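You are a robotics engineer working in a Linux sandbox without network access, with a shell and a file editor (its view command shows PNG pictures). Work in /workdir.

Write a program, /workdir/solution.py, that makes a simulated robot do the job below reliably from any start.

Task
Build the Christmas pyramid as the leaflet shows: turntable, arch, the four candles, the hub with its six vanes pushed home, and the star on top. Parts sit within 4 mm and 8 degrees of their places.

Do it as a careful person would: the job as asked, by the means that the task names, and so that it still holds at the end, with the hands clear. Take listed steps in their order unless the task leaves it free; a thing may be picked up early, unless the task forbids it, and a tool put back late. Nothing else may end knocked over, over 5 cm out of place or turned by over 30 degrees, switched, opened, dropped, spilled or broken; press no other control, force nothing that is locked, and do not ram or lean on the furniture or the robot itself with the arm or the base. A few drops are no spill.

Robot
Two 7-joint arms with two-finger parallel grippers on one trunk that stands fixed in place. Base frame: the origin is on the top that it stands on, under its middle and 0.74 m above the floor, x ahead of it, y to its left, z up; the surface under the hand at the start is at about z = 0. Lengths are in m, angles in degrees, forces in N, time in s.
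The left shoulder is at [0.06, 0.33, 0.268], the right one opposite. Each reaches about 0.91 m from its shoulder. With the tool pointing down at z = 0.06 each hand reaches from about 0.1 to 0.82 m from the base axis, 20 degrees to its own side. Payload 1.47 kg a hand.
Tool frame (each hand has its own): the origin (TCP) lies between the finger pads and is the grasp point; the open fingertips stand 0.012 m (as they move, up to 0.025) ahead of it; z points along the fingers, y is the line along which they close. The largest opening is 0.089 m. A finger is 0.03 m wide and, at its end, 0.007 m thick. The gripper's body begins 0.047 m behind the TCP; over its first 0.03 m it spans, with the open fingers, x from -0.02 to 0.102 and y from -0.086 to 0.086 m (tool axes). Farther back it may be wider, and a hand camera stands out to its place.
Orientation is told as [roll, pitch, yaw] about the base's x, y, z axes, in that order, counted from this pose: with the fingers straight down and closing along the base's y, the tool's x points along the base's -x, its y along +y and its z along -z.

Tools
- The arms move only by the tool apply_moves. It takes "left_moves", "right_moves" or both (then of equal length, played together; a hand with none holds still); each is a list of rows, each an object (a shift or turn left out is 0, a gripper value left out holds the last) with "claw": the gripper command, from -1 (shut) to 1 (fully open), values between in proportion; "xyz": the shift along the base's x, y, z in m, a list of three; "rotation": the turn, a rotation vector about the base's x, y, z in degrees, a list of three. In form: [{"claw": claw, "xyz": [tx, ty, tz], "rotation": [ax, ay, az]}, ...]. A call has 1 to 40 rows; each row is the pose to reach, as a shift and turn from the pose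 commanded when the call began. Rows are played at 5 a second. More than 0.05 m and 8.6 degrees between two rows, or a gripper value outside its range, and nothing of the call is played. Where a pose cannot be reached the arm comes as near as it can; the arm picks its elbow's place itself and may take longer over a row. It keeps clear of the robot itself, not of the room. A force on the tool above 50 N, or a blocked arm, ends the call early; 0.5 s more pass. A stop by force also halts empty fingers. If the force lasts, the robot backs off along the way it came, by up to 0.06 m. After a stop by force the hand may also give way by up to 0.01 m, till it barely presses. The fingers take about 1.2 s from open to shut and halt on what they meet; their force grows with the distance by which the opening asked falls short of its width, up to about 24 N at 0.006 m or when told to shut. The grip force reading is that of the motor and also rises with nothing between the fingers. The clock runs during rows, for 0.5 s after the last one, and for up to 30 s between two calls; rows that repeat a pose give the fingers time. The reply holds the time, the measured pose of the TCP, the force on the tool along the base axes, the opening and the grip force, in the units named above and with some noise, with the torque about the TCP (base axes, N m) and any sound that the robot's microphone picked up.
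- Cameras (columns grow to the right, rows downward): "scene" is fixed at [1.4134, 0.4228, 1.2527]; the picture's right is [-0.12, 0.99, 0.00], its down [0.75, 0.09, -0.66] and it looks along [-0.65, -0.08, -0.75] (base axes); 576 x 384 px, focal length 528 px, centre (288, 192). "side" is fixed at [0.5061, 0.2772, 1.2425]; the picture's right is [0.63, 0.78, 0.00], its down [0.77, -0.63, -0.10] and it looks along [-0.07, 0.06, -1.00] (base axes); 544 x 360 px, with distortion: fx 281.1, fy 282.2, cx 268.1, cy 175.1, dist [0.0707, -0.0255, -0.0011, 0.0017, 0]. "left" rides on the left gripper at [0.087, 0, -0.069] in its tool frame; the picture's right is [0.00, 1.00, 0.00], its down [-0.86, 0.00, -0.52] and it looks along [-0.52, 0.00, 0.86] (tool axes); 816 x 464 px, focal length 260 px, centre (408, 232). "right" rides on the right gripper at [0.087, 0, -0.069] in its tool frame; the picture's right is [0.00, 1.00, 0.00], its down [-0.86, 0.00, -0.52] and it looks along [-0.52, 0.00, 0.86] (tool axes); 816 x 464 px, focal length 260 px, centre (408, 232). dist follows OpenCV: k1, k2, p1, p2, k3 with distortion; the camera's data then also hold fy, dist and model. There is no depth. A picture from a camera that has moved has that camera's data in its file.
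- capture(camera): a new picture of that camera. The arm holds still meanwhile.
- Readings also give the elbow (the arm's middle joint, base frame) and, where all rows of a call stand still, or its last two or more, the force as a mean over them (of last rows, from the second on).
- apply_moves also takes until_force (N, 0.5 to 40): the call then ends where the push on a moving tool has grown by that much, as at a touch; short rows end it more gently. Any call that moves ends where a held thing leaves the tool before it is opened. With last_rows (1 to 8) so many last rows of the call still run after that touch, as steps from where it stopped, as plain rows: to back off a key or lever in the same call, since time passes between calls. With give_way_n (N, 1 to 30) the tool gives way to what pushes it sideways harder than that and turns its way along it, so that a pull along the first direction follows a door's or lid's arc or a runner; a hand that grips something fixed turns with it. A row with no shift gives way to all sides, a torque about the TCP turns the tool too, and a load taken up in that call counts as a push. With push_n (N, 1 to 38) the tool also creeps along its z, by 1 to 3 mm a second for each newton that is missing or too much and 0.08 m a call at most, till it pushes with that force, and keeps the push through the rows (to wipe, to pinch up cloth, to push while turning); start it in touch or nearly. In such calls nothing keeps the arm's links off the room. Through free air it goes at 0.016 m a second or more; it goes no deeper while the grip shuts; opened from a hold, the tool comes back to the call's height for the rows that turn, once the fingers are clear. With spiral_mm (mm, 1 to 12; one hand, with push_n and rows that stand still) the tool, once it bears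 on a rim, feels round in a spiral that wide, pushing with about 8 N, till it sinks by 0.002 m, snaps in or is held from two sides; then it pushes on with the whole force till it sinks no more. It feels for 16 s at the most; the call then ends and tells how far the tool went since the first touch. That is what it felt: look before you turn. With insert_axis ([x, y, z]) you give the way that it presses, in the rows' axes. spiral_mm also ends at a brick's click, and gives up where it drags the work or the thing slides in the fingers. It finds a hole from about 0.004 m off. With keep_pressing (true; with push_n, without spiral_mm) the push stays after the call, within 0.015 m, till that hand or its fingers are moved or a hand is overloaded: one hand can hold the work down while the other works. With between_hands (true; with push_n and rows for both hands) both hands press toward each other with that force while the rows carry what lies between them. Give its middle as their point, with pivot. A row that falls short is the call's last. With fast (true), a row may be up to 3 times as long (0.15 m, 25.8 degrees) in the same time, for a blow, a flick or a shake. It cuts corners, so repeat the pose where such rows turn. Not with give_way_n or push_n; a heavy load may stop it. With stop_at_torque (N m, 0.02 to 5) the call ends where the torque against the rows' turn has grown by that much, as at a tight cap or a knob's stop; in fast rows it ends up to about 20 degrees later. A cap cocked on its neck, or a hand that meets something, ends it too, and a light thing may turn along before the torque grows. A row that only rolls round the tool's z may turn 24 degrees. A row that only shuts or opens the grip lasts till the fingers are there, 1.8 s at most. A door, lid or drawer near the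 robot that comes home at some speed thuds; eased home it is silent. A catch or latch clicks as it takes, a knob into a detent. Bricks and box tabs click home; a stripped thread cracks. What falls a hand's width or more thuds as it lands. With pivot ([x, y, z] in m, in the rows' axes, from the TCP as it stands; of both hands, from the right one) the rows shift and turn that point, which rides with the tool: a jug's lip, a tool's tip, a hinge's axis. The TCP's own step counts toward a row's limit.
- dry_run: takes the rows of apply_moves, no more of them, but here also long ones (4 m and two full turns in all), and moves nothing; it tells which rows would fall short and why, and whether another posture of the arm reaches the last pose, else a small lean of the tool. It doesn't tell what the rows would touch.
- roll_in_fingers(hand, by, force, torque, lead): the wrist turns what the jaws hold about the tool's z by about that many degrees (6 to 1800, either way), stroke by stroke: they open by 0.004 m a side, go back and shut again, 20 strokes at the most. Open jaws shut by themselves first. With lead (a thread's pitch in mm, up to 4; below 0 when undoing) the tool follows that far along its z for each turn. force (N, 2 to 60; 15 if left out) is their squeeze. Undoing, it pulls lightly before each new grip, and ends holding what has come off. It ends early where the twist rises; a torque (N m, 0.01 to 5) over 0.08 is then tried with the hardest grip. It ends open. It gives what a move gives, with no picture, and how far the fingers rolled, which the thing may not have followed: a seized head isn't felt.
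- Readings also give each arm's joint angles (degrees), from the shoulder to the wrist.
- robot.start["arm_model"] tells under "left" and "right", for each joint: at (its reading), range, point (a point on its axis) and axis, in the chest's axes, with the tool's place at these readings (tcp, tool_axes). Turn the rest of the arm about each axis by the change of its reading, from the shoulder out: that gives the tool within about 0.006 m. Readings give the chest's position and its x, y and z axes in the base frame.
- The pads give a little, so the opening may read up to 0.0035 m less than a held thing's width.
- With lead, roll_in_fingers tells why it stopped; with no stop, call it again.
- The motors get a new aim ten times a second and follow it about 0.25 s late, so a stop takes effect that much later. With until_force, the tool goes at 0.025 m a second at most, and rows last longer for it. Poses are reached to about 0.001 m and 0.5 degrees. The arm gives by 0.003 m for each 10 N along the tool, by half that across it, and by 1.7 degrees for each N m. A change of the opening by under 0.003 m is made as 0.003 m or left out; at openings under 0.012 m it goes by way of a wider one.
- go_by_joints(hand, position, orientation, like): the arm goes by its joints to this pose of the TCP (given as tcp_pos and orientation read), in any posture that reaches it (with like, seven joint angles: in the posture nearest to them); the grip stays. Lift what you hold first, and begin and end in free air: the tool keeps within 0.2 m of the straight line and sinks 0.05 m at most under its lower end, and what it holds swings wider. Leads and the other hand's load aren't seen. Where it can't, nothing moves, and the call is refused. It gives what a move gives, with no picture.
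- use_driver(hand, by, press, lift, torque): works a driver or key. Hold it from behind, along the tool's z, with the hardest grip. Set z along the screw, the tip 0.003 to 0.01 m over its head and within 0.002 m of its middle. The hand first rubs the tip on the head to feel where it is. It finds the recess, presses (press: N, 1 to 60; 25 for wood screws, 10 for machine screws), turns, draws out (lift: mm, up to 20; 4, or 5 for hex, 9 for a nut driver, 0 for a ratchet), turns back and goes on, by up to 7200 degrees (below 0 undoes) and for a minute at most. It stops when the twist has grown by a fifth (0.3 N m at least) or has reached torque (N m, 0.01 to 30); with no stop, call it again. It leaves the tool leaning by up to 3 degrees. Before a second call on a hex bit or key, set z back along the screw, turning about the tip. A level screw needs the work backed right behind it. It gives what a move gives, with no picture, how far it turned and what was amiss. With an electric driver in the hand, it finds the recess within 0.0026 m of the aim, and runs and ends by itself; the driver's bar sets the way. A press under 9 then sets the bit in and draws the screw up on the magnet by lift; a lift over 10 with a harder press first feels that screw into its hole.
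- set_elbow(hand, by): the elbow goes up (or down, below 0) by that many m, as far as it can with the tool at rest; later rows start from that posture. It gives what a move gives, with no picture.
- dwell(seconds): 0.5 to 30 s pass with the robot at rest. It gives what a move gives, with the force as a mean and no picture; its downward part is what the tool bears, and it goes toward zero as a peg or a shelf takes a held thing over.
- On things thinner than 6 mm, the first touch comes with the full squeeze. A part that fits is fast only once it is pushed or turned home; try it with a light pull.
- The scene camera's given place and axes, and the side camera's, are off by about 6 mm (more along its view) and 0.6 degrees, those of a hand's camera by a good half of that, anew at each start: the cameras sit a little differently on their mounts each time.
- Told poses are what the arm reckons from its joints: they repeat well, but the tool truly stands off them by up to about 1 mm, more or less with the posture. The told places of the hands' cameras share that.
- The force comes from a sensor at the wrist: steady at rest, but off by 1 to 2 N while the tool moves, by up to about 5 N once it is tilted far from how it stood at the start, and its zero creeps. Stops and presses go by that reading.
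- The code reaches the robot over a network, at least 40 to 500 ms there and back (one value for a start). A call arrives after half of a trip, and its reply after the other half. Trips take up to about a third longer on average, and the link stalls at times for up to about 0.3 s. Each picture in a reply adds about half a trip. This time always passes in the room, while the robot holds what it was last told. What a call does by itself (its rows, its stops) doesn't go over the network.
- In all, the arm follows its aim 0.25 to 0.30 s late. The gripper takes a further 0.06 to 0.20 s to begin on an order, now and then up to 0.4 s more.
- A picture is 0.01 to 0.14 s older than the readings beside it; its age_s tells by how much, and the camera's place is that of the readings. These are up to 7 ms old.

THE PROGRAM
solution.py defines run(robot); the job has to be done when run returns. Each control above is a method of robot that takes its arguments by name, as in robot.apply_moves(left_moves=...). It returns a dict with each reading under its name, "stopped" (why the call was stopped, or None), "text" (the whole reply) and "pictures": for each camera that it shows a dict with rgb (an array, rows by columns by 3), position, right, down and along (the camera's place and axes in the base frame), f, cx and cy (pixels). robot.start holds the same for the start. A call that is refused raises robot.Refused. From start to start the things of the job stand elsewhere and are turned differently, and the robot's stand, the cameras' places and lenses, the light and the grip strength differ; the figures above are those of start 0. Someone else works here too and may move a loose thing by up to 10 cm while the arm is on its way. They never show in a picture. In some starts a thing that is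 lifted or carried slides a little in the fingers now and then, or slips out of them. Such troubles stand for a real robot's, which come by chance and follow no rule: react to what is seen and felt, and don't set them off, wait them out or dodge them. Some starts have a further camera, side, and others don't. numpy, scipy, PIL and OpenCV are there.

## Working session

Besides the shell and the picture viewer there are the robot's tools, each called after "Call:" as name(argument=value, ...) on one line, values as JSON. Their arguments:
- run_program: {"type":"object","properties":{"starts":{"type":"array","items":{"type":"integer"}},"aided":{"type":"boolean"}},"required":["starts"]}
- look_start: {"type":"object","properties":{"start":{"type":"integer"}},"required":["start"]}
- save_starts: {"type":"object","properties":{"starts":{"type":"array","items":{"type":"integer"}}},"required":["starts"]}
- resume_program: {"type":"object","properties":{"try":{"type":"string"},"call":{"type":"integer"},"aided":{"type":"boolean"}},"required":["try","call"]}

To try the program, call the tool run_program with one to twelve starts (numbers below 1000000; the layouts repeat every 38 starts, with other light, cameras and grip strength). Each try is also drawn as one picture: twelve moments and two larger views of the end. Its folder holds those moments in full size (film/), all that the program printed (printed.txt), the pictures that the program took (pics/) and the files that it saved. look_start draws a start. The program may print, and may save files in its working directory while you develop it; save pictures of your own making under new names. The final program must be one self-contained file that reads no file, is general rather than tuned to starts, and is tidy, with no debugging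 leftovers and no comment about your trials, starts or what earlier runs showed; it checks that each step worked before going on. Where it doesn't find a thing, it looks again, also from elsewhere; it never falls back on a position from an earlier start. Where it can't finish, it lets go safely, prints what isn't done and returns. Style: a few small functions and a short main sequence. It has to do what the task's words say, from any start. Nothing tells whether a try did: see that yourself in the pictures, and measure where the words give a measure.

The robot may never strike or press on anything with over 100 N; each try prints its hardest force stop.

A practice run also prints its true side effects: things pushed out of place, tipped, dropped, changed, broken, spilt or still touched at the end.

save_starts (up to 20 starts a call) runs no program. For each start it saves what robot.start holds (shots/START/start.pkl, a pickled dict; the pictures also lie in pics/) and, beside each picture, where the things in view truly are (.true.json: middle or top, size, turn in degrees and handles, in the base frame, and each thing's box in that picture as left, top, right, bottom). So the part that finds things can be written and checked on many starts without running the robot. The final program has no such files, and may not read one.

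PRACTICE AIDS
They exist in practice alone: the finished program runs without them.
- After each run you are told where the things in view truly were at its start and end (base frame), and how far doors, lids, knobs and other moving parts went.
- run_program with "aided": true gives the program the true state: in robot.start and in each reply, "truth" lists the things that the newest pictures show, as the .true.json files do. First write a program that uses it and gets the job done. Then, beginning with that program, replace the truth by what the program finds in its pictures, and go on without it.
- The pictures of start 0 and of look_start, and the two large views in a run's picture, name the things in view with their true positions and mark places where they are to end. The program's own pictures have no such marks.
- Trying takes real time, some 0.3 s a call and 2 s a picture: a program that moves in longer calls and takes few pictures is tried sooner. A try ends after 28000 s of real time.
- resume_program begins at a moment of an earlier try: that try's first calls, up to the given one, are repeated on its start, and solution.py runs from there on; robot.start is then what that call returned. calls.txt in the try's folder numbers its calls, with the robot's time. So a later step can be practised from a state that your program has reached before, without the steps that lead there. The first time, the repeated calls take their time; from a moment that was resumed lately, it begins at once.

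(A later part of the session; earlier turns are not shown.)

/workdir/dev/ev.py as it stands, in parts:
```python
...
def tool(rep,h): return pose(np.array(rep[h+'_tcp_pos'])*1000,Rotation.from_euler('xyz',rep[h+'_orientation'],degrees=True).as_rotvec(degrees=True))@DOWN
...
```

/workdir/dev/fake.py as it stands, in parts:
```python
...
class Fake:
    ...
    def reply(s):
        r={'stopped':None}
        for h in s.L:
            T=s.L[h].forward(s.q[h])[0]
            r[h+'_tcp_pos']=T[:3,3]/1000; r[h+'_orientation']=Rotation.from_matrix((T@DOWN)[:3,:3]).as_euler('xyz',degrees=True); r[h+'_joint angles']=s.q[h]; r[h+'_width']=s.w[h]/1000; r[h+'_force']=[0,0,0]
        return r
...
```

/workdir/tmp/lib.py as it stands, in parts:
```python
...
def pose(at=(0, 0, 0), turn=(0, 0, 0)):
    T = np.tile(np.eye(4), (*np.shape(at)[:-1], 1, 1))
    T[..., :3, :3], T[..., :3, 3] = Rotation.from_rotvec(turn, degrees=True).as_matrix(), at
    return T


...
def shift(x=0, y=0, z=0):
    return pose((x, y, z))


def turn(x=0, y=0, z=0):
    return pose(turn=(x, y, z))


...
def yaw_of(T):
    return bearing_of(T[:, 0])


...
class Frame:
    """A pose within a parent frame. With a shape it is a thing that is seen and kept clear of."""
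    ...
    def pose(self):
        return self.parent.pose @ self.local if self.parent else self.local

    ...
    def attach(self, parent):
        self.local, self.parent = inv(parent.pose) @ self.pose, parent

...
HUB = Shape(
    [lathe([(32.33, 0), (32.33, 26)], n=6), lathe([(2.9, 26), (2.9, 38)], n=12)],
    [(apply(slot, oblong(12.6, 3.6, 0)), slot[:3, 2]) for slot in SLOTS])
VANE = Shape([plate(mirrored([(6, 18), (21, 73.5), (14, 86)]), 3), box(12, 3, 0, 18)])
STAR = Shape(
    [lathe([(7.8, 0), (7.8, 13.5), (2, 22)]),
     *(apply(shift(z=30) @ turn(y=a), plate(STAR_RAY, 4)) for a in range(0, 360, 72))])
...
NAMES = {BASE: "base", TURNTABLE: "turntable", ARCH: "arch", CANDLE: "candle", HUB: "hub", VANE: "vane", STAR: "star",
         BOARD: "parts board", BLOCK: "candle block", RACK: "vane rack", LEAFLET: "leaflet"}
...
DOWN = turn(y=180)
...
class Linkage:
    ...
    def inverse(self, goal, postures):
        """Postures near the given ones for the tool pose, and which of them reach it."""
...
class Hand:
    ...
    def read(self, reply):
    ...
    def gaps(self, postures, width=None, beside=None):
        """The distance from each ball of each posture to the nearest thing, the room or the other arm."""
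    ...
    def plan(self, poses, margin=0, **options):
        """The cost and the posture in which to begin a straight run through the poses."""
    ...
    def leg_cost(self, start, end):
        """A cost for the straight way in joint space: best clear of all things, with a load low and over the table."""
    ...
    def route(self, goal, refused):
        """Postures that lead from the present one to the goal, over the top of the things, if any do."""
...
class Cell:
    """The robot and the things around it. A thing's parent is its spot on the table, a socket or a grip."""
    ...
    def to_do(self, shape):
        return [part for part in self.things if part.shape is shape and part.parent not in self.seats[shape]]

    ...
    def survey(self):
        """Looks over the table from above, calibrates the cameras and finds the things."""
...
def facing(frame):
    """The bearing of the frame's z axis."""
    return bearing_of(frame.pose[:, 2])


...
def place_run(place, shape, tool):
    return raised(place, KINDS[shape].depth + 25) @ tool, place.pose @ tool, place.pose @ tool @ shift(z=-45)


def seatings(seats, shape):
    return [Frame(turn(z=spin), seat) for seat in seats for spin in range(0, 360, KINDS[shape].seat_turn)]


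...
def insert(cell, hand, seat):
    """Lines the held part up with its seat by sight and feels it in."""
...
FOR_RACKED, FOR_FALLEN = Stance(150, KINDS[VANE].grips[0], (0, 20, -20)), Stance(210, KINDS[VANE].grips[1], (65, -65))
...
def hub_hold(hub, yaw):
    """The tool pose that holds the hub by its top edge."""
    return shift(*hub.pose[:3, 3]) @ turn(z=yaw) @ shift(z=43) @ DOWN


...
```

```bash
cd /workdir; cat src/6*.py
```

```text
# ---------------------------------------------------------------- handling the parts

PITCHES = range(0, 121, 10)
NUDGES = [(0, 0), (0, 0), (0.9, 0), (-0.9, 0), (0, 0.9), (0, -0.9), (1.8, 0), (-1.8, 0), (0, 1.8), (0, -1.8)]

# pad: where the fingers hold, in the tool's frame; tool: the tool in the part's frame;
# shallow: from 0, with the middle of the pads, to 1, with their very tips.
Grasp = namedtuple("Grasp", "grip pad tool shallow")


def grasp_of(grip, yaw, pitch=0, shallow=0, corner=0):
    pad = shift(12 * shallow * corner, 0, 10 + shallow * (tip_ahead(grip.width) - 11.2))
    return Grasp(grip, pad, shift(*grip.at) @ turn(z=yaw) @ turn(y=pitch) @ DOWN @ inv(pad), shallow)


def free_grasps(cell, part, grip, pitch):
    """From each side, the deepest grasp that keeps the gripper clear of what lies round the part."""
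    balls = gripper_balls(grip.opening)
    for yaw, leaning in itertools.product(grip.yaws, {pitch, -pitch}):
        for shallow, corner in [(0, 0), *itertools.product((0.4, 0.7, 0.85, 1), (0, -1, 1))]:
            grasp = grasp_of(grip, yaw, leaning, shallow, corner)
            if (cell.distance(apply(level(part.pose) @ grasp.tool, balls[:, :3]), part) > balls[:, 3] + 0.5).all():
                yield grasp
                break


def facing(frame):
    """The bearing of the frame's z axis."""
    return bearing_of(frame.pose[:, 2])


def raised(place, height):
    """The pose of a part at that place once it is drawn so far out of its socket, or off the table."""
    return level(place.pose) @ shift(z=height) if place.holder else shift(z=height) @ level(place.pose)


def pick_run(part, grasp):
    return [raised(part, height) @ grasp.tool for height in (60, 30, 3 * grasp.shallow)]


def place_run(place, shape, tool):
    return raised(place, KINDS[shape].depth + 25) @ tool, place.pose @ tool, place.pose @ tool @ shift(z=-45)


def seatings(seats, shape):
    return [Frame(turn(z=spin), seat) for seat in seats for spin in range(0, 360, KINDS[shape].seat_turn)]


def choose(cell, part, places, hands):
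    """The hand and the grasp that serve best to take the part and to bring it to one of the places, if any do."""
    options, known = [(np.inf, 0, None, None, None)], {}

    def cost(hand, grip, run, margin=0):
        key = hand, grip, (np.round(run[1], 2) + 0).tobytes()
        if key not in known:
            known[key] = hand.plan(run, margin, width=grip.opening, beside=hand.other.waiting)[0]
        return known[key]

    grips = KINDS[part.shape].grips
    for awkward, spare, pitch in sorted((p + 45 * i, i, p) for i in range(len(grips)) for p in PITCHES):
        for hand, grasp in itertools.product(hands, free_grasps(cell, part, grips[spare], pitch)):
            attempt = part, hand, grasp.tool.tobytes()
            total = awkward + 150 * grasp.shallow + 8 * abs(grasp.pad[0, 3]) + 30 * cell.attempts[attempt] ** 2
            if (total := total + cost(hand, grasp.grip, pick_run(part, grasp))) < min(options)[0]:
                total += min(cost(hand, grasp.grip, place_run(place, part.shape, grasp.tool), 4) for place in places)
                options.append((total, len(options), attempt, hand, grasp))
        if min(options)[0] < 150:
            break
    _, _, attempt, hand, grasp = min(options)
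    print('choose', NAMES[part.shape].replace(' ', ''), hand.name, round(min(options)[0]), 'pitch', round(tilt_of(grasp.tool @ DOWN)), 'grip', grips.index(grasp.grip), 'pad', grasp.pad[[0, 2], 3], len(known)) if hand else print('nothing suits')  # DEV
    cell.attempts[attempt] += 1
    return hand, grasp


def take(hand, part, grasp):
    """Shuts the fingers on the part, which from then on rides with the tool."""
    hand.jaws(0)
    if abs(hand.width - grasp.grip.width) > 2.5 + 2 * grasp.shallow:
        hand.jaws(grasp.grip.opening)
        hand.move(shift(z=40) @ hand.tool.pose)
        raise Missing(part, "did not come between the fingers")
    hand.held, hand.opening = part, grasp.grip.opening
    hand.origin, hand.grip.local = Frame(part.local, part.parent), grasp.pad
    part.attach(hand.grip)


def let_go(hand, onto, retreat=45):
    part, hand.held, hand.anchored = hand.held, None, None
    part.attach(onto)
    hand.jaws(hand.opening)
    hand.move(hand.tool.pose @ shift(z=-retreat))


def pick(cell, hand, part, grasp):
    """Approaches the part by sight, grips it and lifts it."""
    holder, tool = part.holder, lambda height: raised(part, height) @ grasp.tool
    play, lean = ({part: (0.1, 0.1, 0.1, 2, 1, 0)}, {part: (0, 0, 0, 6, 4, 0)}) if holder else ({}, {})
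    hand.other.park()
    hand.jaws(grasp.grip.opening)
    hand.go(*pick_run(part, grasp))
    cell.glance(cell.check([hand], part, freedom=play, searches=lean), cell.loose)
    hand.move(tool(25))
    cell.check([hand], part, freedom=play, searches=lean)
    hand.move(tool(-3 * grasp.shallow), step=2.5 - 1.5 * grasp.shallow, force=5 - 2 * grasp.shallow)
    if norm((tool(0) - hand.tool.pose)[:3, 3]) > 3 + 2 * grasp.shallow:
        hand.move(tool(40))
        raise Trouble(f"the hand did not get to the {NAMES[part.shape]}")
    unloaded = hand.load
    take(hand, part, grasp)
    askew = part.local @ grasp.tool @ grasp.pad
    part.local = pose(askew[:3, 3] * (1, 0, 1), turn_of(askew) * (0, 1, 0)) @ inv(grasp.tool @ grasp.pad)
    if hand.move(raised(hand.origin, KINDS[part.shape].depth + 25), force=10) or holder and hand.load > unloaded + 1:
        raise Trouble(f"the {NAMES[part.shape]} sticks where it is")


def carry(hand, places):
    """Brings the held part to above the handiest of the places, and returns that."""
    run = lambda place: place_run(place, hand.held.shape, inv(hand.held.pose) @ hand.tool.pose)
    hand.other.park()
    best = min(places, key=lambda place: hand.plan(run(place), width=hand.opening)[0])
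    hand.go(*run(best), width=hand.opening)
    return best


def insert(cell, hand, seat):
    """Lines the held part up with its seat by sight and feels it in."""
    part, kind = hand.held, KINDS[hand.held.shape]
    offset = lambda: (inv(seat.pose) @ part.pose)[:3, 3]
    hover, steady = kind.depth + 5, hand.other.tool.pose
    for nudge in NUDGES:
        for _ in range(3):
            cell.check([hand, hand.other], seat.holder, [part], {hand.grip: SLIP}, {hand.grip: (8, 0, 18, 0, 12, 0)})
            off = norm(offset() - (0, 0, hover))
            print('   off', offset(), turn_of(inv(seat.pose) @ part.pose), 'slip', hand.grip.local[:3, 3], turn_of(hand.grip.local))  # DEV
            hand.move(seat.pose @ shift(*nudge, hover))
            if off < 3:
                break
        for force in (kind.push, 1.7 * kind.push):
            hand.move(seat.pose @ shift(*nudge, -force), step=1, force=force)
            print('   height', offset())  # DEV
            if not 2.2 < offset()[2] < kind.depth - 0.5:
                break
        hover = offset()[2] + 5
        if offset()[2] < 4 or hand.move(seat.pose @ shift(*nudge, hover), step=3) and offset()[2] < kind.depth - 2:
            return
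        if hand.other.anchored:  # it has given way to the push
            hand.other.move(steady @ inv(hand.other.tool.pose) @ hand.other.held.pose)
    raise Trouble(f"the {NAMES[part.shape]} does not go in")


def release(cell, hand, seat):
    """Lets go of the part, backs away and looks whether it sits in its seat."""
    part = hand.held
    let_go(hand, seat)
    part.local = np.eye(4)
    cell.check([hand, hand.other], part, freedom={part: SINK}, searches={part: (0, 0, 20, 0, 0, 0)})
    print('   seated', part.local[:3, 3], turn_of(part.local))  # DEV
    if not is_home(part.local):
        raise Missing(part)


def set_down(hand, places):
    """Lowers the held part at one of the places till it meets something, and lets go."""
    place = carry(hand, places)
    hand.move(raised(place, -12), step=1.5, force=4)
    let_go(hand, place.parent)


def put_back(hand):
    if hand.anchored:
        let_go(hand, hand.origin.parent)
    else:
        set_down(hand, [hand.origin])


def clearings(cell, part):
    """Places in the open for the part as it lies, where the left hand can lean over it from its top."""
    lying = turn(z=-facing(part)) @ pose(turn=turn_of(part.pose)) @ shift(*-part.shape.centre)
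    lying[2, 3] += 8 - apply(lying, part.shape.points)[:, 2].min()
    room, options = part.shape.radius + 25, []
    for x, y in itertools.product(*(np.arange(c.min(), c.max(), 40) for c in cell.table.T)):
        around = np.vstack([ring(r, 10, x, y) for r in (room / 2, room)])
        if inset(cell.table, (x, y)) > room and cell.distance(around, part).min() > 9:
            for spot in (shift(x, y) @ turn(z=heading) for heading in range(0, 360, 45)):
                leaning = [spot @ shift(50, 0, z) @ turn(y=50) @ DOWN for z in (90, 45)]
                cost, _ = cell.left.plan(leaning, width=60, beside=cell.right.waiting)
                options.append((cost, len(options), Frame(lying, Frame(spot))))
    return [place for _, _, place in sorted(options)[:10]]


def drag(cell, part):
    """Presses shut fingers on a part that lies too close to something, and draws it away."""
    points, options = apply(part.pose, part.shape.points), []
    room = lambda places: cell.distance(places, part).sum() - 1e4 * (inset(cell.table, places).min() < 15)
    footprint = points * (1, 1, 0) + (0, 0, 9)
    way = shift(*max(ring(30, 0), key=lambda way: sum(room(footprint + share * way) for share in (0.2, 1, 1.5))))
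    middle = min(part.shape.inner, key=lambda point: norm(point - part.shape.inner.mean(0)))
    spot = lambda: shift(*apply(part.pose, [middle])[0, :2], points[:, 2].max() + 5)
    for hand, yaw, pitch in itertools.product(cell.hands, ANY, (0, 20)):
        tool = turn(z=yaw) @ turn(y=pitch) @ DOWN @ shift(z=-tip_ahead(0))
        run = shift(z=50) @ spot() @ tool, spot() @ tool, way @ spot() @ tool
        options.append((hand.plan(run, width=0, beside=hand.other.parked)[0] + pitch, len(options), hand, tool, run))
    _, _, hand, tool, run = min(options)
    hand.other.park()
    hand.jaws(0)
    hand.go(*run)
    cell.check([hand], part)
    hand.move(spot() @ tool)
    if hand.move(shift(z=-points[:, 2].max() - 8) @ spot() @ tool, step=1, force=3):
        hand.move(way @ hand.tool.pose, step=3, force=3, pressing=True)
    hand.move(shift(z=50) @ hand.tool.pose, force=10)


def lay_out(cell, part):
    """Moves a part that can't be brought to its seat from where it is."""
    places = clearings(cell, part)
    free_hub(cell)
    hand, grasp = choose(cell, part, places, cell.hands) if places else (None, None)
    if hand:
        pick(cell, hand, part, grasp)
        set_down(hand, places)
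    elif part in cell.loose:
        drag(cell, part)
    raise Missing(part, "could not be taken from where it was")


def install(cell, part, seats, hands):
    """Brings the part into one of the seats."""
    print('=====', NAMES[part.shape])  # DEV
    cell.attempts[part] += 1
    places = seatings(cell.open_to(part, seats), part.shape)
    if not (hand := cell.carrier(part)):
        hand, grasp = choose(cell, part, places, hands)
        pick(cell, hand, part, grasp) if hand else lay_out(cell, part)
    place = carry(hand, places)
    seat = place.parent
    seat.local = seat.local @ place.local
    if not hand.other.anchored:
        cell.watch(hand, seat.pose @ inv(part.pose) @ hand.tool.pose)
    insert(cell, hand, seat)
    release(cell, hand, seat)


# ---------------------------------------------------------------- the vanes

# How far the hand on the hub is turned from the slot, to leave room for a vane that is gripped so.
Stance = namedtuple("Stance", "aside grip pitches")
FOR_RACKED, FOR_FALLEN = Stance(150, KINDS[VANE].grips[0], (0, 20, -20)), Stance(210, KINDS[VANE].grips[1], (65, -65))
HUB_GRASP = grasp_of(KINDS[HUB].grips[0], 0)


def hub_hold(hub, yaw):
    """The tool pose that holds the hub by its top edge."""
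    return shift(*hub.pose[:3, 3]) @ turn(z=yaw) @ shift(z=43) @ DOWN


def choose_bearing(cell, slot, stance):
    """The side from which the left hand gets at the slot best while the right one holds the hub."""
    hub, (aside, grip, pitches) = slot.holder, stance
    kept, costs = hub.local, {}
    for bearing in range(-15, 91, 5):
        hub.local = hub.local @ turn(z=bearing - facing(slot))
        holds = [hub_hold(hub, bearing + aside - stroke) for stroke in (0, 30, 60)]
        holding, posture = cell.right.plan(holds, width=HUB_GRASP.grip.opening, beside=cell.left.parked)
        pushing = lambda tool: cell.left.plan(place_run(slot, VANE, tool), width=grip.opening, beside=posture)[0]
        costs[bearing] = holding + min(pushing(grasp_of(grip, yaw, pitch).tool) + 4 * abs(pitch)
                                       for yaw in grip.yaws for pitch in pitches)
    hub.local = kept
    print({b: round(min(c, 9999)) for b, c in costs.items() if b % 15 == 0})  # DEV
    return min(costs, key=costs.get)


def turn_hub(cell, slot, bearing, stance):
    """The right hand takes a new hold of the hub and turns it by up to one slot toward the bearing."""
    hand, hub = cell.right, slot.holder
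    lead = 60 * max(0, (lag(slot, bearing) - 10) // 60)
    hold = lambda: hub_hold(hub, facing(slot) + lead + stance.aside)
    if hand.anchored:
        let_go(hand, hand.origin.parent, retreat=22)
        hand.move(shift(z=22) @ hold())
    else:
        hand.jaws(HUB_GRASP.grip.opening)
        hand.go(shift(z=30) @ hold(), hold(), hub_hold(hub, bearing + stance.aside))
    cell.check([hand], hub, freedom={hub: (2, 2, 1, 1.5, 1.5, 3)}, searches={hub: (4, 4, 0, 0, 0, 30)})
    hand.move(shift(z=12) @ hold())
    hand.move(hold(), step=1.5, force=4)
    take(hand, hub, HUB_GRASP)
    hand.anchored = stance
    hand.move(level(hub.pose) @ turn(z=bearing - facing(slot) - lead))


def lag(slot, bearing):
    """How far the hub has yet to turn for the slot to face the bearing."""
    return (bearing + 10 - facing(slot)) % 360 - 10


def offer_slot(cell, slots, stance):
    """The right hand turns one of the slots to the left hand, and keeps hold of the hub."""
    cell.left.park()
    if cell.right.anchored is stance:
        bearing = yaw_of(cell.right.tool.pose @ DOWN) - stance.aside
    else:
        free_hub(cell)
        bearing = choose_bearing(cell, slots[0], stance)
    slot = min(slots, key=lambda slot: lag(slot, bearing))
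    for _ in SLOTS:
        turn_hub(cell, slot, bearing, stance)
        if lag(slot, bearing) < 10:
            return slot
    raise Trouble("the hub does not turn")


def free_hub(cell):
    if cell.right.anchored:
        put_back(cell.right)


def fit_vane(cell, vane):
    """The left hand pushes the vane into the hub while the right one holds that."""
    fallen = vane in cell.loose and tilt_of(vane.pose) > 30
    fallen |= cell.left.held is vane and cell.left.opening != FOR_RACKED.grip.opening
    slot = offer_slot(cell, cell.open_to(vane, cell.seats[VANE]), FOR_FALLEN if fallen else FOR_RACKED)
    install(cell, vane, [slot], [cell.left])


# ---------------------------------------------------------------- the job

MISHAPS = 16  # so many are made good before the robot gives up


def build(cell):
    """Takes those steps of the leaflet that are still to be taken, and looks the pyramid over."""
    trouble_with = lambda part: (not cell.carrier(part), is_lost(part), cell.attempts[part] // 2 + (part in cell.loose))
    for shape, seats in cell.seats.items():
        while parts := cell.to_do(shape):
            if is_lost(part := min(parts, key=trouble_with)):
                raise Missing(part, "is still missing")
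            if shape is VANE:
                fit_vane(cell, part)
            else:
                install(cell, part, seats, cell.hands)
        free_hub(cell)
    cell.glance(list(itertools.islice(cell.views_around(cell.base), 3)), cell.riders(cell.base))


def recover(cell):
    """Finds what has been lost. If nothing has, what a hand could not get on with is put back."""
    lost = any(map(is_lost, cell.things))
    for hand in cell.hands:
        if hand.anchored or hand.held and not lost:
            put_back(hand)
    for thing in filter(is_lost, cell.things):
        try:
            cell.glance(cell.search(thing), cell.loose)
        except Hopeless:
            may_hide_among_its_like = thing.shape in HOMES and not all(map(is_lost, cell.to_do(thing.shape)))
            if not may_hide_among_its_like:
                raise


def persevere(cell):
    for _ in range(MISHAPS):
        try:
            recover(cell)
            return build(cell)
        except Trouble as trouble:
            print(f"Trying again, as {trouble}.")
            if isinstance(trouble, Missing):
                cell.lose(trouble.thing)
    raise Hopeless("too many things went wrong")


def give_up(cell, reason):
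    """Sets down what the hands hold, where it came from or else right below, and tells what is left."""
    for hand in cell.hands:
        with contextlib.suppress(Trouble):
            if hand.held:
                put_back(hand)
        with contextlib.suppress(Trouble):
            if hand.held:
                hand.move(shift(z=-hand.tool.pose[2, 3]) @ hand.held.pose, step=8, force=3)
                let_go(hand, Frame())
    left = ", ".join(NAMES[part.shape] for shape in SEATS for part in cell.to_do(shape))
    print(f"Not done, as {reason}. Not in place: {left or 'nothing that was seen'}.")


def run(robot):
    cell = Cell(robot)
    try:
        cell.survey()
        persevere(cell)
        print("The pyramid is built.")
    except (Hopeless, robot.Refused) as reason:
        give_up(cell, reason)
    for hand in cell.hands:
        with contextlib.suppress(Trouble):
            hand.park()
```

```bash
cd /workdir; cp -r src tmp/src_v9; cat dev/tail.py; cat dev/fake.py; cat dev/finds.py; cat dev/rec.py; cat dev/ev.py; cat dev/sum.sh dev/st.sh; ls runs | tail -14
```

```text
# ======== development tail: records every call; can replay the first calls of an earlier try
import re, pickle, time, sys, contextlib, traceback, os
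class Recorder:
    def __init__(s, robot, replay=None, upto=0):
        s.robot, s.Refused, s.log, s.t0 = robot, getattr(robot, 'Refused', Exception), [], time.time()
        s.file = open('calls.pkl', 'wb') if robot is not None else None
        s.old = []
        if replay:
            with open(replay, 'rb') as f:
                try:
                    while True: s.old.append(pickle.load(f))
                except EOFError: pass
        s.start = s.old.pop(0) if replay else robot.start
        s.upto, s.n, s.truth = upto, 0, s.start.get('truth', [])
        s.save(s.start)
    def save(s, x):
        if s.file: pickle.dump(x, s.file); s.file.flush()
    def __getattr__(s, name):
        def call(**kw):
            t = time.time()
            if s.n < s.upto:
                was, okw, rep = s.old.pop(0)
                if was != name: raise SystemExit(f'replay differs at {s.n}: {was} / {name}')
            elif s.robot is None: raise SystemExit('end of replay')
            else:
                try: rep = getattr(s.robot, name)(**kw)
                except s.Refused as e: rep = str(e)
            s.save((name, kw, rep))
            if isinstance(rep, str):
                print('   REFUSED', name, rep); raise s.Refused(rep)
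            s.n += 1; s.truth = rep.get('truth', s.truth)
            h = kw.get('hand') or kw.get('camera') or ('left' if 'left_moves' in kw else 'right')
            head = f'   [{s.n} {time.time() - s.t0:.0f}s/{time.time() - t:.1f}] {name[:7]} {h}'
            if name == 'capture': print(head)
            else:
                extra = [l for l in rep['text'].split('\n') if not l.startswith(('left_', 'right_', 'time_s', 'chest', 'left joints', 'right joints'))]
                print(head, f"t={rep['time_s']}", (np.array(rep[h + '_tcp_pos']) * 1000).round(1), rep[h + '_orientation'], 'F', rep[h + '_force'], 'w', round(rep[h + '_width'] * 1000, 1),
                      np.round(rep[h + '_joint angles']).astype(int) if name[0] == 'g' else '', re.sub('(hardest press|force stops|stops so far)[^|]*', '', ' | '.join(extra))[:160])
            return rep
        return call
def report(cell, views, things):
    out = []
    for t in things:
        near = [np.array(x['centre']) * 1000 for x in cell.robot.truth if x['name'].endswith(NAMES[t.shape])]
        c = apply(t.pose, [t.shape.centre])[0]
        e = min((c - n for n in near), key=norm).round(1) if near else ''
        out.append(f"{NAMES[t.shape]} {support(views, [t], cell.things):.2f} {t.pose[:3, 3].round(1)} y{yaw_of(t.pose):.1f} t{tilt_of(t.pose):.1f} e{e}")
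    print('   see', ' | '.join(out))
    if os.environ.get('DRAW', '1') == '1':
        ims = []
        for v in views:
            im = cv2.resize(np.asarray(v.picture['rgb']), None, fx=2, fy=2, interpolation=cv2.INTER_CUBIC)
            for _, t, p, n in outlines([v], things, cell.things):
                for q in (v.project(apply(t.pose, p)) + .5) * 2 - .5:
                    cv2.circle(im, (int(q[0] * 16), int(q[1] * 16)), 8, (0, 255, 255), -1, cv2.LINE_AA, 4)
            ims.append(im)
        cv2.imwrite(f'fit_{cell.robot.n:03d}.jpg', np.vstack(ims)[..., ::-1], [cv2.IMWRITE_JPEG_QUALITY, 85])
DROP = {}
ONLY = ()
plain_carry, dropped = carry, []
def carry(hand, places):
    cell = hand.cell; part = hand.held; name = NAMES[part.shape]
    if sum(p.shape is part.shape for p in dropped) < DROP.get(name, 0) and part not in dropped:
        dropped.append(part)
        rng = np.random.default_rng(int(abs(cell.robot.start['pictures']['left']['rgb'].sum())) + len(dropped))
        def travel(goal):
            del hand.travel
            stops = [hand.posture, *hand.route(goal, [])]
            ends = np.cumsum([np.abs(b - a).max() for a, b in zip(stops, stops[1:])]); at = max(0, rng.uniform(-.25, .35)) * ends[-1]
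            i = np.searchsorted(ends, at); share = (ends[i] - at) / np.abs(stops[i + 1] - stops[i]).max()
            for p in [*stops[1:i + 1], share * stops[i] + (1 - share) * stops[i + 1]] if at else (): hand.travel(p)
            print('DROP', name, part.pose[:3, 3])
            cell.robot.apply_moves(**{hand.name + '_moves': [{'claw': 2 * (hand.width + 14) / OPEN - 1}]}); hand.command('apply_moves', **{hand.name + '_moves': [{'claw': -1}]})
            hand.travel(goal)
        hand.travel = travel
    return plain_carry(hand, places)
if DROP: MISHAPS = 30
plain_to_do = Cell.to_do
Cell.to_do = lambda cell, shape: [p for p in plain_to_do(cell, shape) if not ONLY or NAMES[shape] in ONLY and cell.attempts[p] < 7]
np.set_printoptions(precision=2, suppress=True, linewidth=200)
REPLAY = (None, 0)
plain_run = run
def run(robot):
    global DROP, ONLY
    if DROP == 'mixed':
        start = Recorder(None, *REPLAY).start if REPLAY[0] else robot.start
        if int(start['left_joint angles'][0] * 10) % 2: DROP, ONLY = {'vane': 4}, tuple(NAMES.values())
        else: DROP, ONLY = dict(turntable=1, arch=1, candle=2, hub=1, star=1), ('turntable', 'arch', 'candle', 'hub', 'star')
    with open('log.txt', 'w', buffering=1) as f, contextlib.redirect_stdout(f):
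        try: plain_run(Recorder(robot, *REPLAY))
        except Exception: traceback.print_exc(file=f)
# kinematic stand-in: true places, no pictures; checks that the planner finds its way in every layout
import sys,time,pickle,io,contextlib,traceback; sys.path.insert(0,'/workdir/dev'); sys.path.insert(0,'/workdir/tmp')
import lib; from lib import *; from truth import truth
np.set_printoptions(precision=1, suppress=True, linewidth=200)
class Fake:
    class Refused(Exception): pass
    def __init__(s,k):
        s.start=pickle.load(open(f'/workdir/shots/{k}/start.pkl','rb')); s.k=k; s.t=0; s.n=0; s.worst=[]; s.car={}
        s.L={h:Linkage(s.start,h) for h in('left','right')}; s.q={h:np.array(s.start[h+'_joint angles']) for h in s.L}; s.w={h:88.7 for h in s.L}
        s.start={**s.start,**s.reply()}
    def reply(s):
        r={'stopped':None}
        for h in s.L:
            T=s.L[h].forward(s.q[h])[0]
            r[h+'_tcp_pos']=T[:3,3]/1000; r[h+'_orientation']=Rotation.from_matrix((T@DOWN)[:3,:3]).as_euler('xyz',degrees=True); r[h+'_joint angles']=s.q[h]; r[h+'_width']=s.w[h]/1000; r[h+'_force']=[0,0,0]
        return r
    def go_by_joints(s,hand,position,orientation,like):
        H=[h for h in s.cell.hands if h.name==hand][0] if hasattr(s,'cell') else None
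        if H and H.held:
            P=s.L[hand].forward(np.linspace(s.q[hand],like,20))[:,:3,3]; s.car.setdefault(H.held,[]).append((P[:,2].max(),inset(s.cell.table,P).min()))
        s.t+=np.abs(s.q[hand]-like).max()/45+1; s.n+=1; s.q[hand]=np.array(like)
        if VERB: print('     go',hand,np.round(like),np.array(position)*1000)
        return s.reply()
    def apply_moves(s,**kw):
        for h in s.L:
            rows=kw.get(h+'_moves',[]); T0=s.L[h].forward(s.q[h])[0]
            for r in rows:
                if 'claw' in r: s.w[h]=(r['claw']+1)/2*89 or WIDTH[0]
                if 'xyz' in r:
                    c=T0[:3,3]+np.array(kw.get('pivot',(0,0,0)))*1000; G=pose(c+np.array(r['xyz'])*1000,r['rotation'])@shift(*-c)@T0
                    q,ok=s.L[h].inverse(G,s.q[h]); s.q[h]=q[0]
                    if not ok[0]: s.worst.append('short '+h)
            s.t+=len(rows)*.2+.25
        s.n+=1
        return s.reply()
WIDTH=[0]; take0=lib.take
def take(hand,part,grasp): WIDTH[0]=grasp.grip.width; take0(hand,part,grasp)
lib.take=take
def survey(self):
    T=truth(self.robot.k); self.robot.cell=self
    T.setdefault('pyramid base',[{'centre':[.364,.201] if self.robot.k==23 else [.4,.237],'yaw':45,'foot_top_z':[0]}]); T.setdefault('leaflet',[{'centre':[.64,.781],'yaw':53,'foot_top_z':[0]}])
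    f=lambda t:shift(*(np.array(t['centre'][:2])*1000),t['foot_top_z'][0]*1000)@turn(z=t['yaw'])
    for hand in self.hands:
        for x,y,yaw in SURVEY[hand.name]:
            if not list(self.views_from([(hand,x,y,yaw)])): print('{noview',hand.name,x,y,yaw)
    for thing in self.loose:
        n=NAMES[thing.shape]
        if thing.shape is RACK:
            P=np.array([t['centre'] for t in T['pyramid vane']])*1000; yaw=T['pyramid vane'][0]['yaw']+90; thing.parent.local=shift(*P.mean(0)[:2])@turn(z=yaw)
        elif thing.shape is BLOCK:
            P=np.array([t['centre'] for t in T['pyramid candle']])*1000; thing.parent.local=shift(*P.mean(0)[:2])@turn(z=T['pyramid candle'][0]['yaw'])
        elif thing.shape is BOARD:
            thing.parent.local=f(T['pyramid arch'][0])@shift(0,-45,-12)
        else: thing.parent.local=f(T[[k for k in T if k.endswith(n)][0]][0])
    self.table=np.array([(996,600),(852,744),(380,920),(-20,520),(-100,280),(-84,-248),(-20,-304),(156,-328),(996,520)],np.float32)
    if hasattr(self,'surveyed'): self.surveyed()
Cell.survey=survey; Cell.check=Cell.glance=lambda *a,**k:[]; Hand.look=lambda s:1
VERB='-v' in sys.argv
if __name__=='__main__':
  for k in map(int,[a for a in sys.argv[1:] if a!='-v']):
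    r=Fake(k); t=time.time(); out=io.StringIO(); err=''
    try:
        with contextlib.redirect_stdout(sys.stdout if VERB else out): lib.run(r)
    except Exception: err=traceback.format_exc()
    L=out.getvalue().split('\n')
    print(k,f'{time.time()-t:.0f}s sim {r.t:.0f} n {r.n}',' '.join(l.split()[1][:2]+l.split()[2][0].upper()+l.split()[3]+('' if l.split()[5]=='0' else '/'+l.split()[5])+('' if l.split()[7]=='0' else '*') for l in L if l.startswith('choose')),'W',max([int(l.split()[1]) for l in L if l.startswith('   watch')]+[0]),list(dict.fromkeys(l[:60] for l in L if l.startswith(('{no','Not','Trying')))),set(r.worst) or '',err,'Z',sorted(int(np.max(c,0)[0]) for c in r.car.values())[-4:],'in',sorted(int(np.min(c,0)[1]) for c in r.car.values())[:4],flush=True)
# finds.py [-v] [-n views] case...: runs the present finder on stored cases
import sys,pickle,io,contextlib,time,os; sys.path.insert(0,'/workdir/tmp')
import lib; from lib import *
np.set_printoptions(precision=1, suppress=True, linewidth=200)
lib.report=lambda *a:0
class R: start=pickle.load(open('/workdir/shots/0/start.pkl','rb'))
def load_case(path):
    c=pickle.load(open(path,'rb')); cell=Cell(R); cell.table=c['table']
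    for t,(T,h) in list(zip(cell.things,c['things']))[1:]:
        if h is None: t.parent=Frame(shift(*T[:2,3],T[2,3] if T[2,3]<-999 else 0)); t.local=inv(t.parent.pose)@T
    for t,(T,h) in list(zip(cell.things,c['things']))[1:]:
        if h is not None:
            S=[s for s in cell.homes.get(t.shape,[])+cell.seats[t.shape] if s.holder is cell.things[h]]
            t.parent=min(S,key=lambda s:norm((s.pose-T)[:3,3])); t.local=inv(t.parent.pose)@T
    views=[]
    for pic,cam,parts in c['views']:
        v=View(pic,CAMERA,c.get("gains",{}).get(len(views),1),[Frame(T,shape=Shape(s)) for T,s in parts]); v.camera.local=cam; v.mount=inv(v.tool)@cam; views.append(v)
    return cell,cell.things[c['lost']],views,c
if __name__=='__main__':
  args=[a for a in sys.argv[1:] if a!='-v']
  for path in args:
    cell,thing,views,c=load_case(path); true=np.array(c['true'][0]['centre'])*1000 if c['true'] else np.zeros(3); res=[]
    for n in [*range(9 if c['upright'] else 4,len(views),4),len(views)]:
        t=time.time()
        with contextlib.redirect_stdout(sys.stdout if '-v' in sys.argv else (out:=io.StringIO())): ok=cell.find(thing,views[:n],c['upright'])
        res.append(f"{n}:{time.time()-t:.0f}s")
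        if ok: res.append(f"err {apply(thing.pose,[thing.shape.centre])[0]-true} tilt {tilt_of(thing.pose):.0f} low {apply(thing.pose,thing.shape.points)[:,2].min():.1f} {"socket" if thing.holder else ""} support {support(views[:n],[thing],cell.things):.2f}"); break
    print(os.path.basename(path)[:-4],true,c['true'] and c['true'][0]['tilt'],*res,'' if ok else 'NOT FOUND',flush=True)
import pickle, numpy as np
def load(run):
    out=[]
    with open(f'/workdir/runs/{run}/calls.pkl','rb') as f:
        try:
            while True: out.append(pickle.load(f))
        except EOFError: pass
    return out[0], out[1:]
def pics(run):
    start,calls=load(run)
    return [(h,start['pictures'][h]) for h in('left','right')]+[(kw['camera'],rep['pictures'][kw['camera']]) for n,kw,rep in calls if n=='capture']
def truths(run):
    start,calls=load(run); T={}
    for rep in [start]+[c[2] for c in calls if not isinstance(c[2],str)]:
        for t in rep.get('truth',[]): T.setdefault(t['name'],{})[str(t['centre'])]=t
    return {k:list(v.values()) for k,v in T.items()}
# ev.py run...: what truly happened: things that moved without a hand, slips in the fingers, end state
import sys; sys.path.insert(0,'/workdir/dev'); sys.path.insert(0,'/workdir/tmp')
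from rec import *; from lib import *
np.set_printoptions(precision=1, suppress=True, linewidth=200)
def tool(rep,h): return pose(np.array(rep[h+'_tcp_pos'])*1000,Rotation.from_euler('xyz',rep[h+'_orientation'],degrees=True).as_rotvec(degrees=True))@DOWN
for run in sys.argv[1:]:
    start,calls=load(run); calls=[c for c in calls if not isinstance(c[2],str)]; print('==',run)
    state=start; known={}; held={}; last={}
    for n,(name,kw,rep) in enumerate([('start',{},start)]+calls):
        if 'left_tcp_pos' in rep:
            for h in('left','right'):
                if state[h+'_width']>.0025 and rep[h+'_width']<.001: print(f'  [{n}] {h} EMPTY at',np.array(rep[h+'_tcp_pos'])*1000,name,'t',rep['time_s'])
            state=rep
        for h in('left','right'):
            if any('claw' in r for r in kw.get(h+'_moves',[])): held.pop(h,None); held.update({h:None} if kw[h+'_moves'][0]['claw']<-.99 else {})
        for t in rep.get('truth',[]):
            c=np.array(t['centre'])*1000; nm=t['name'].split()[-1]
            if nm not in('vane','candle'): last[nm]=t
            inhand=False
            for h in held:
                l=apply(inv(tool(state,h)),[c])[0]
                if abs(l[1])<3 and abs(l[0])<(25 if nm in("vane","candle") else 60) and -10<l[2]<110 and abs(state[h+'_width']*1000-{'vane':3,'candle':14,'arch':14,'hub':56,'star':4,'turntable':6}.get(nm,99))<2 and not(nm=='vane' and l[2]>65):
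                    inhand=True
                    if held[h] is None or norm(l-held[h])>2.2:
                        if held[h] is not None or '-v' in sys.argv: print(f'  [{n}] {h} {nm} in hand',held[h],'->',l,'tilt',t['tilt'],name,'tcp',tool(state,h)[:3,3])
                        held[h]=l
            if nm in('rack','block','board','base','leaflet','hub','star','turntable','arch') and not inhand:
                if nm in known and norm(c-known[nm])>4 and not(nm in('hub','star','turntable','arch') and 'base' in known and norm((c-known['base'])[:2])<4): print(f'  [{n}] {nm} moved',known[nm],'->',c,'yaw',t['yaw'])
                known[nm]=c
        vanes=[np.array(t['centre'])*1000 for t in rep.get('truth',[]) if t['name'].endswith('vane') and t['centre'][2]>.19]
        if len(vanes)==6 and 'hub' in last: radii=np.array([norm((v-np.array(last['hub']['centre'])*1000)[:2]) for v in vanes]); last['radii']=radii
    print('  vane radii',last.get('radii'))
#!/bin/bash
# sum.sh NNN: short account of each try of that run
cd /workdir
for d in runs/$1_*; do
OMP_NUM_THREADS=1 python dev/ev.py $(basename $d) | cut -c1-150 | grep -v "${2:-XXX}" | head -12
grep -E "^(=====|Trying|Not done|The pyr|DROP|   height|   REF|[A-Za-z<>_.]*(Error|Trouble))" $d/log.txt | sed -E 's/^   height \[ *[^ ]+ +[^ ]+ +([^ ]+) *\]/\1/; s/^===== (..).*/|\1/; s/^   REFUSED.*/REF/; s/^Trying again, as the /!/; s/ is not where it was/ gone/; s/([0-9])\.([0-9])[0-9]/\1.\2/g' | tr '\n' ' ' | cut -c1-1100; echo
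grep 'leant' $d/log.txt | cut -c1-200 | head -3
done
#!/bin/bash
# st.sh run: the story of a try without the routine lines
grep -vE "^   \[|^   see|^      maybe|^   watch|^   off|^\{" /workdir/runs/$1/log.txt | tail -n +9 | cut -c1-${2:-130} | uniq | awk '{ if (!($0 in seen) || $0 ~ /^(=====|DROP)/ && prev !~ /^Trying again, as no grasp/) print; seen[$0]=1; prev=$0 }'
038_start407
038_start409
039_start388
039_start390
039_start391
039_start392
039_start393
039_start394
039_start395
039_start396
039_start397
039_start398
039_start399
039_start400
```

```bash
cd /workdir; grep -n "finds no way" runs/039_start394/log.txt | head -3; awk '/finds no way/{print NR; exit}' runs/039_start394/log.txt; N=$(awk '/finds no way/{print NR; exit}' runs/039_start394/log.txt); sed -n "$((N-32)),$((N+14))p" runs/039_start394/log.txt | cut -c1-260; ls cases | tail -5
```

```text
628:Trying again, as the left arm finds no way.
659:Trying again, as the left arm finds no way.
736:Trying again, as the left arm finds no way.
628
      maybe [291.26 590.21   1.51] 90 317 0.91
      maybe [291.26 590.23   1.52] 90 317 0.91
      maybe [291.26 590.23   1.52] 90 317 0.91
      maybe [291.26 590.21   1.51] 90 317 0.91
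      maybe [291.26 590.21   1.51] 90 317 0.91
      maybe [291.26 590.21   1.51] 90 317 0.91
      maybe [291.26 590.21   1.51] 90 317 0.91
find vane [297.76 547.71   1.51] 8.7 146 4
   see vane 0.91 [297.8 547.7   1.5] y8.7 t90.0 e[-0.7 -1.8 -0.5]
   [415 1937s/11.9] go_by_j left t=812.4 [318.3 510.3 391. ] [0.1, 0.0, -25.0] F [-0.7, 1.0, 0.5] w 88.7 [-36 -30   0 118   0  92 120] 
{-15: 9999, 0: 9999, 15: 9999, 30: 402, 45: 384, 60: 378, 75: 355, 90: 354}
   [416 1946s/6.2] go_by_j right t=817.4 [401.1 235.8 270.7] [-0.1, 0.1, -69.8] F [0.0, -0.4, -0.6] w 76.3 [ 57  44   4  46  -2  90 -50] 
   [417 1948s/2.3] capture right
   see hub 0.80 [398.7 237.3 198.5] y-39.8 t0.4 e[-1.3  0.1  0.5] | turntable 0.69 [398.7 238.5  23.3] y139.2 t0.4 e[-1.4  0.8  1.3] | base 0.62 [398.7 238.6   0.5] y42.9 t0.1 e[-1.3  1.6  1. ]
   [418 1953s/3.4] apply_m right t=819.9 [399.5 237.1 253.3] [-0.1, 0.1, -69.9] F [0.3, 0.0, -0.6] w 76.3  
   [419 1956s/3.5] apply_m right t=822.4 [398.4 236.9 241.7] [-0.1, 0.1, -69.9] F [0.1, 0.0, -0.4] w 76.3  
   [420 1961s/5.0] apply_m right t=824.4 [398.5 236.9 241.9] [-0.1, 0.2, -69.9] F [0.1, -0.1, -0.2] w 56.1  
   [421 1965s/3.8] apply_m right t=825.4 [398.5 236.9 241.9] [-0.1, 0.2, -69.9] F [0.2, -0.1, -0.3] w 56.1  
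===== vane
choose vane left 439 pitch 70 grip 1 pad [12.   22.35] 40
   [422 1979s/11.7] apply_m left t=829.0 [318.1 510.3 390.7] [0.0, -0.1, -24.9] F [-0.6, 1.3, 0.8] w 51.5  
   [423 1989s/10.1] go_by_j left t=831.7 [277.3 654.2 705.2] [51.3, 48.3, -55.0] F [-0.6, 0.8, 0.2] w 51.5 [-58 -39   4 104 -12  50  49] 
   [424 1996s/6.3] go_by_j left t=833.3 [283.4 638.4 152.2] [-0.1, -20.0, -81.0] F [-0.8, 1.3, 1.0] w 51.5 [-58   1  -3 128  13  68  31] 
   [425 1999s/3.9] go_by_j left t=834.4 [287.7 614.9  86.7] [-0.1, -19.9, -81.1] F [-0.6, 1.1, 0.6] w 51.5 [-56   5  -2 136  16  56  30] 
   [426 2001s/1.9] capture left
   see vane 0.85 [298.7 547.1   1.6] y8.9 t90.0 e[ 0.  -2.4 -0.4]
   [427 2010s/8.3] apply_m left t=837.2 [287.5 615.4  51. ] [-0.1, -19.9, -81.1] F [-0.8, 1.2, 1.0] w 51.5  
   [428 2012s/1.9] capture left
   see vane 0.81 [299.1 546.5   1.3] y9.0 t90.0 e[ 0.3 -3.  -0.7]
   [429 2032s/19.9] apply_m left t=843.7 [288.  615.   26.6] [-0.1, -19.9, -81.1] F [-0.9, 1.0, 1.1] w 51.5  stopped in row 28 (left hand): the force on the tool changed by as much as was asked; the commanded pose now lies on the row's line, as far along as th
   [430 2038s/6.2] apply_m left t=845.5 [288.3 615.4  27.9] [0.0, -20.1, -81.1] F [-1.5, 1.5, 4.1] w 41.8  
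   [431 2048s/10.2] apply_m left t=848.1 [287.5 614.6  65.9] [0.0, -20.2, -81.1] F [-0.8, 1.4, 0.6] w 41.8  
Trying again, as the left arm finds no way.
   [432 2055s/5.7] go_by_j left t=849.9 [288.6 616.2  68. ] [0.0, -20.1, -81.1] F [-0.8, 1.2, 0.4] w 41.8 [-55   8  -3 136  17  53  29] 
   [433 2077s/22.1] apply_m left t=856.3 [288.1 615.   27.9] [0.0, -20.1, -81.1] F [-0.8, 1.2, 0.7] w 41.8  stopped in row 29 (left hand): the force on the tool changed by as much as was asked; the commanded pose now lies on the row's line, as far along as the
   [434 2081s/4.0] apply_m left t=857.3 [288.1 615.   27.9] [0.0, -20.1, -81.1] F [-0.8, 1.2, 0.5] w 51.5  
   [435 2089s/8.4] apply_m left t=860.0 [285.9 630.3  70.1] [0.0, -20.1, -81.1] F [-0.9, 1.2, 0.5] w 51.5  
   [436 2092s/2.7] apply_m right t=861.2 [398.5 236.9 241.9] [-0.1, 0.2, -69.9] F [0.2, -0.1, -0.1] w 76.3  
   [437 2096s/3.5] apply_m right t=863.9 [398.9 236.8 286.5] [-0.1, 0.2, -69.9] F [0.2, -0.1, -0.2] w 76.3  
   [438 2098s/1.9] go_by_j left t=865.3 [282.8 653.4 136. ] [0.0, -20.1, -81.1] F [-1.0, 1.0, 0.4] w 51.5 [-56   5  -6 126  14  66  30] 
   [439 2101s/3.7] go_by_j left t=867.9 [127.1 543.  632.7] [-7.7, 41.9, -72.3] F [-0.9, 1.3, -0.1] w 51.5 [-67 -43  15  94 -29 105  43] 
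   [440 2103s/1.5] go_by_j left t=869.4 [318.2 510.9 389.9] [-0.5, -0.1, -117.1] F [-1.0, 1.0, 0.3] w 51.5 [-34 -30   0 118   0  92  28] 
{-15: 9999, 0: 9999, 15: 9999, 30: 510, 45: 388, 60: 377, 75: 351, 90: 347}
   [441 2107s/2.4] go_by_j right t=872.4 [398.9 237.3 271.7] [0.0, 0.2, -69.9] F [0.4, -0.2, -0.4] w 76.3 [ 57  44   4  46  -3  90 -50] 
   [442 2109s/1.4] capture right
   see hub 0.79 [398.4 237.4 198.5] y-39.6 t1.8 e[-0.8  0.8  0.5] | turntable 0.68 [398.4 238.5  23.1] y139.4 t0.4 e[-1.6  0.8  1.1] | base 0.63 [398.4 238.6   0.4] y42.9 t0.1 e[-1.6  1.6  0.9]
   [443 2112s/2.2] apply_m right t=875.0 [398.5 237.3 254.7] [-0.1, 0.2, -69.9] F [0.3, -0.2, -0.4] w 76.3  
037_start1016_17_vane.pkl
038_start384_09_arch.pkl
038_start384_10_hub.pkl
038_start384_11_hub.pkl
038_start406_09_vane.pkl
```

```bash
cd /workdir; grep -E "^find" runs/039_start394/log.txt | head -12; cat > tmp/noway.py <<'E'
import sys; sys.path.insert(0,'/workdir/dev'); sys.argv=['x']
from fake import *
import fake
def state(k=14):
    r=Fake(k); cell=Cell(r); r.cell=cell
    with contextlib.redirect_stdout(io.StringIO()): cell.survey()
    for shape,seats in cell.seats.items():
        if shape in(VANE,STAR): continue
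        for part,seat in zip(cell.to_do(shape),seats): part.parent,part.local=seat,np.eye(4)
    return r,cell
if __name__=='__main__':
    r,cell=state()
    for t in cell.things: print(NAMES.get(t.shape),t.pose[:3,3],round(yaw_of(t.pose)))
E
cat src/[1-6]*.py > tmp/lib.py; OMP_NUM_THREADS=1 python tmp/noway.py
```

```text
find base [401.23 235.9    0.31] 45.6 1570 9
find leaflet [527.13 710.28   0.17] 31.9 1460 9
find vane rack [712.57 350.64  -0.12] -145.1 1083 9
find candle block [576.16 413.61  -0.25] 37.1 931 9
find parts board [196.23 106.21   0.05] 72.9 1464 9
find turntable [ 97.11 175.56   0.03] 5.9 518 9
find hub [329.05  -6.7    0.13] -34.2 483 9
find star [606.35 181.16   0.02] -157.8 85 9
find vane [299.42 538.25   1.53] -170.9 159 4
find vane [297.76 547.71   1.51] 8.7 146 4
find vane [288.37 602.07   1.49] 9.9 90 4
find vane [285.57 624.15   2.68] -169.3 78 4
None [0. 0. 0.] 0
base [400. 237.   0.] 45
leaflet [530. 709.   0.] 31
vane rack [714.5 347.5   0. ] 35
candle block [577.5 413.5   0. ] 37
parts board [195.  108.8   0. ] 73
turntable [400. 237.  22.] 45
hub [400. 237. 198.] 45
star [606. 180.   0.] -159
arch [400. 237.  20.] 45
candle [400. 156.  20.] 45
candle [319. 237.  20.] 45
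candle [481. 237.  20.] 45
candle [400. 318.  20.] 45
vane [679.7 292.6  12. ] 35
vane [728.8 327.   12. ] 35
vane [778.  361.4  12. ] 35
vane [651.  333.6  12. ] 35
vane [700.2 368.   12. ] 35
vane [749.3 402.4  12. ] 35
```

```bash
cd /workdir; cat > tmp/noway2.py <<'E'
import sys; sys.path.insert(0,'/workdir/tmp')
from noway import *
def setup():
    r,cell=state()
    hub=[t for t in cell.things if t.shape is HUB][0]; hub.local=turn(z=-39.8-45)
    vanes=[t for t in cell.things if t.shape is VANE]
    r.q['right']=cell.right.linkage.inverse(hub_hold(hub,-69.8),[57,44,4,46,-2,90,-50])[0][0]; r.w['right']=56
    G=pose((287.5,614.6,65.9),Rotation.from_euler('xyz',[0,-20.2,-81.1],degrees=True).as_rotvec(degrees=True))@DOWN
    r.q['left']=cell.left.linkage.inverse(G,[-55,8,-3,136,17,53,29])[0][0]; r.w['left']=41.8
    for h in cell.hands: h.read(r.reply())
    R=cell.right; R.held,R.opening,R.origin,R.anchored=hub,76,Frame(hub.local,hub.parent),FOR_FALLEN; hub.attach(R.grip)
    slot=min(cell.seats[VANE],key=lambda s:abs((facing(s)-80+180)%360-180))
    for v,s in zip(vanes[1:],[s for s in cell.seats[VANE] if s is not slot]): v.parent=s
    v=vanes[0]; L=cell.left
    v.parent=Frame(); v.local=shift(299.1,546.5,41.5)@turn(z=9)@turn(x=-90)
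    L.held,L.opening=v,52; v.attach(L.grip)
    return r,cell,slot
if __name__=='__main__':
    r,cell,slot=setup(); L=cell.left; print(facing(slot), L.held.local, L.posture)
    places=seatings([slot],VANE)
    run = lambda place: place_run(place, VANE, inv(L.held.pose) @ L.tool.pose)
    for p in places: print(L.plan(run(p),width=52), run(p)[0][:3,3])
    c,goal=min((L.plan(run(p),width=52) for p in places),key=lambda x:x[0])
    print('gaps here',L.gaps(L.posture).min(),L.gaps(L.posture).argmin()+3,'goal',L.gaps(goal).min(),L.gaps(goal).argmin()+3)
    t=time.time(); print(L.route(goal,[]),time.time()-t)
    print('to park',L.route(np.r_[L.parked[:6],30],[]))
    q0=L.posture; L.posture=np.r_[L.parked[:6],30]; print('from park',L.route(goal,[]))
E
OMP_NUM_THREADS=1 python tmp/noway2.py
```

```text
80.19999999999999 [[  0.    0.3   0.9 -56.4]
 [  1.    0.   -0.    0.9]
 [ -0.    0.9  -0.3  46.7]
 [  0.    0.    0.    1. ]] [-55.1   7.6  -3.1 136.3  16.9  52.9  28.5]
(np.float64(24.579794861223256), array([-27.7,  15. ,  20.2, 100.1,   5.5, 104.2,  79.7])) [433.9 355.  232.4]
(np.float64(inf), array([ -43.5,   53.7,    0.5,  137.1,   81.5,  139.4, -133.1])) [407.6 359.6 191.6]
gaps here 10.795476717755136 16 goal 17.003599740836822 51
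[] 0.6617190837860107
to park []
from park [array([-27.7,  15. ,  20.2, 100.1,   5.5, 104.2,  79.7])]
```

```bash
cd /workdir; cat > tmp/noway3.py <<'E'
import sys; sys.path.insert(0,'/workdir/tmp')
from noway2 import *
r,cell,slot=setup(); L=cell.left
tool=L.tool.pose
print(cell.unknown_height)
for name,G in dict(z70=shift(z=70)@tool,z150=shift(z=150)@tool,z260=shift(z=260)@tool,back=tool@shift(z=-70)).items():
    p,ok=L.linkage.inverse(G,L.posture); g=L.gaps(p)[0]
    print(name,p,ok,g.min(),g.argmin()+3,L.leg_cost(L.posture,p[0]))
L.gaps(L.posture)
print(L.gaps(L.posture)[0][:14])
print(L.gaps(L.parked)[0][:14])
E
OMP_NUM_THREADS=1 python tmp/noway3.py
```

```text
0.0
z70 [[-55.1  -0.9  -3.7 133.   14.2  64.3  32.1]] [ True] -11.321369485852706 49 32302.04085037439
z150 [[-54.4  -7.1  -4.8 125.8  12.5  77.4  35.4]] [ True] -16.791088945687605 43 inf
z260 [[-53.9  -9.7  -5.7 110.5  11.8  94.9  39. ]] [ True] -1.3007577175595202 13 inf
back [[-56.3   2.9  -4.6 129.2  13.9  64.7  30.2]] [ True] -7.231323964433386 13 11047.847872181492
[ 72.6 139.9 127.7  58.5  42.4  27.5  95.8  95.   87.3  36.5  14.9  19.1  23.7  10.8]
[ 52.6 121.5 128.7  58.9  63.9  69.5 142.1 158.6 155.9 132.3 129.7 169.1 190.1 165.6]
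```

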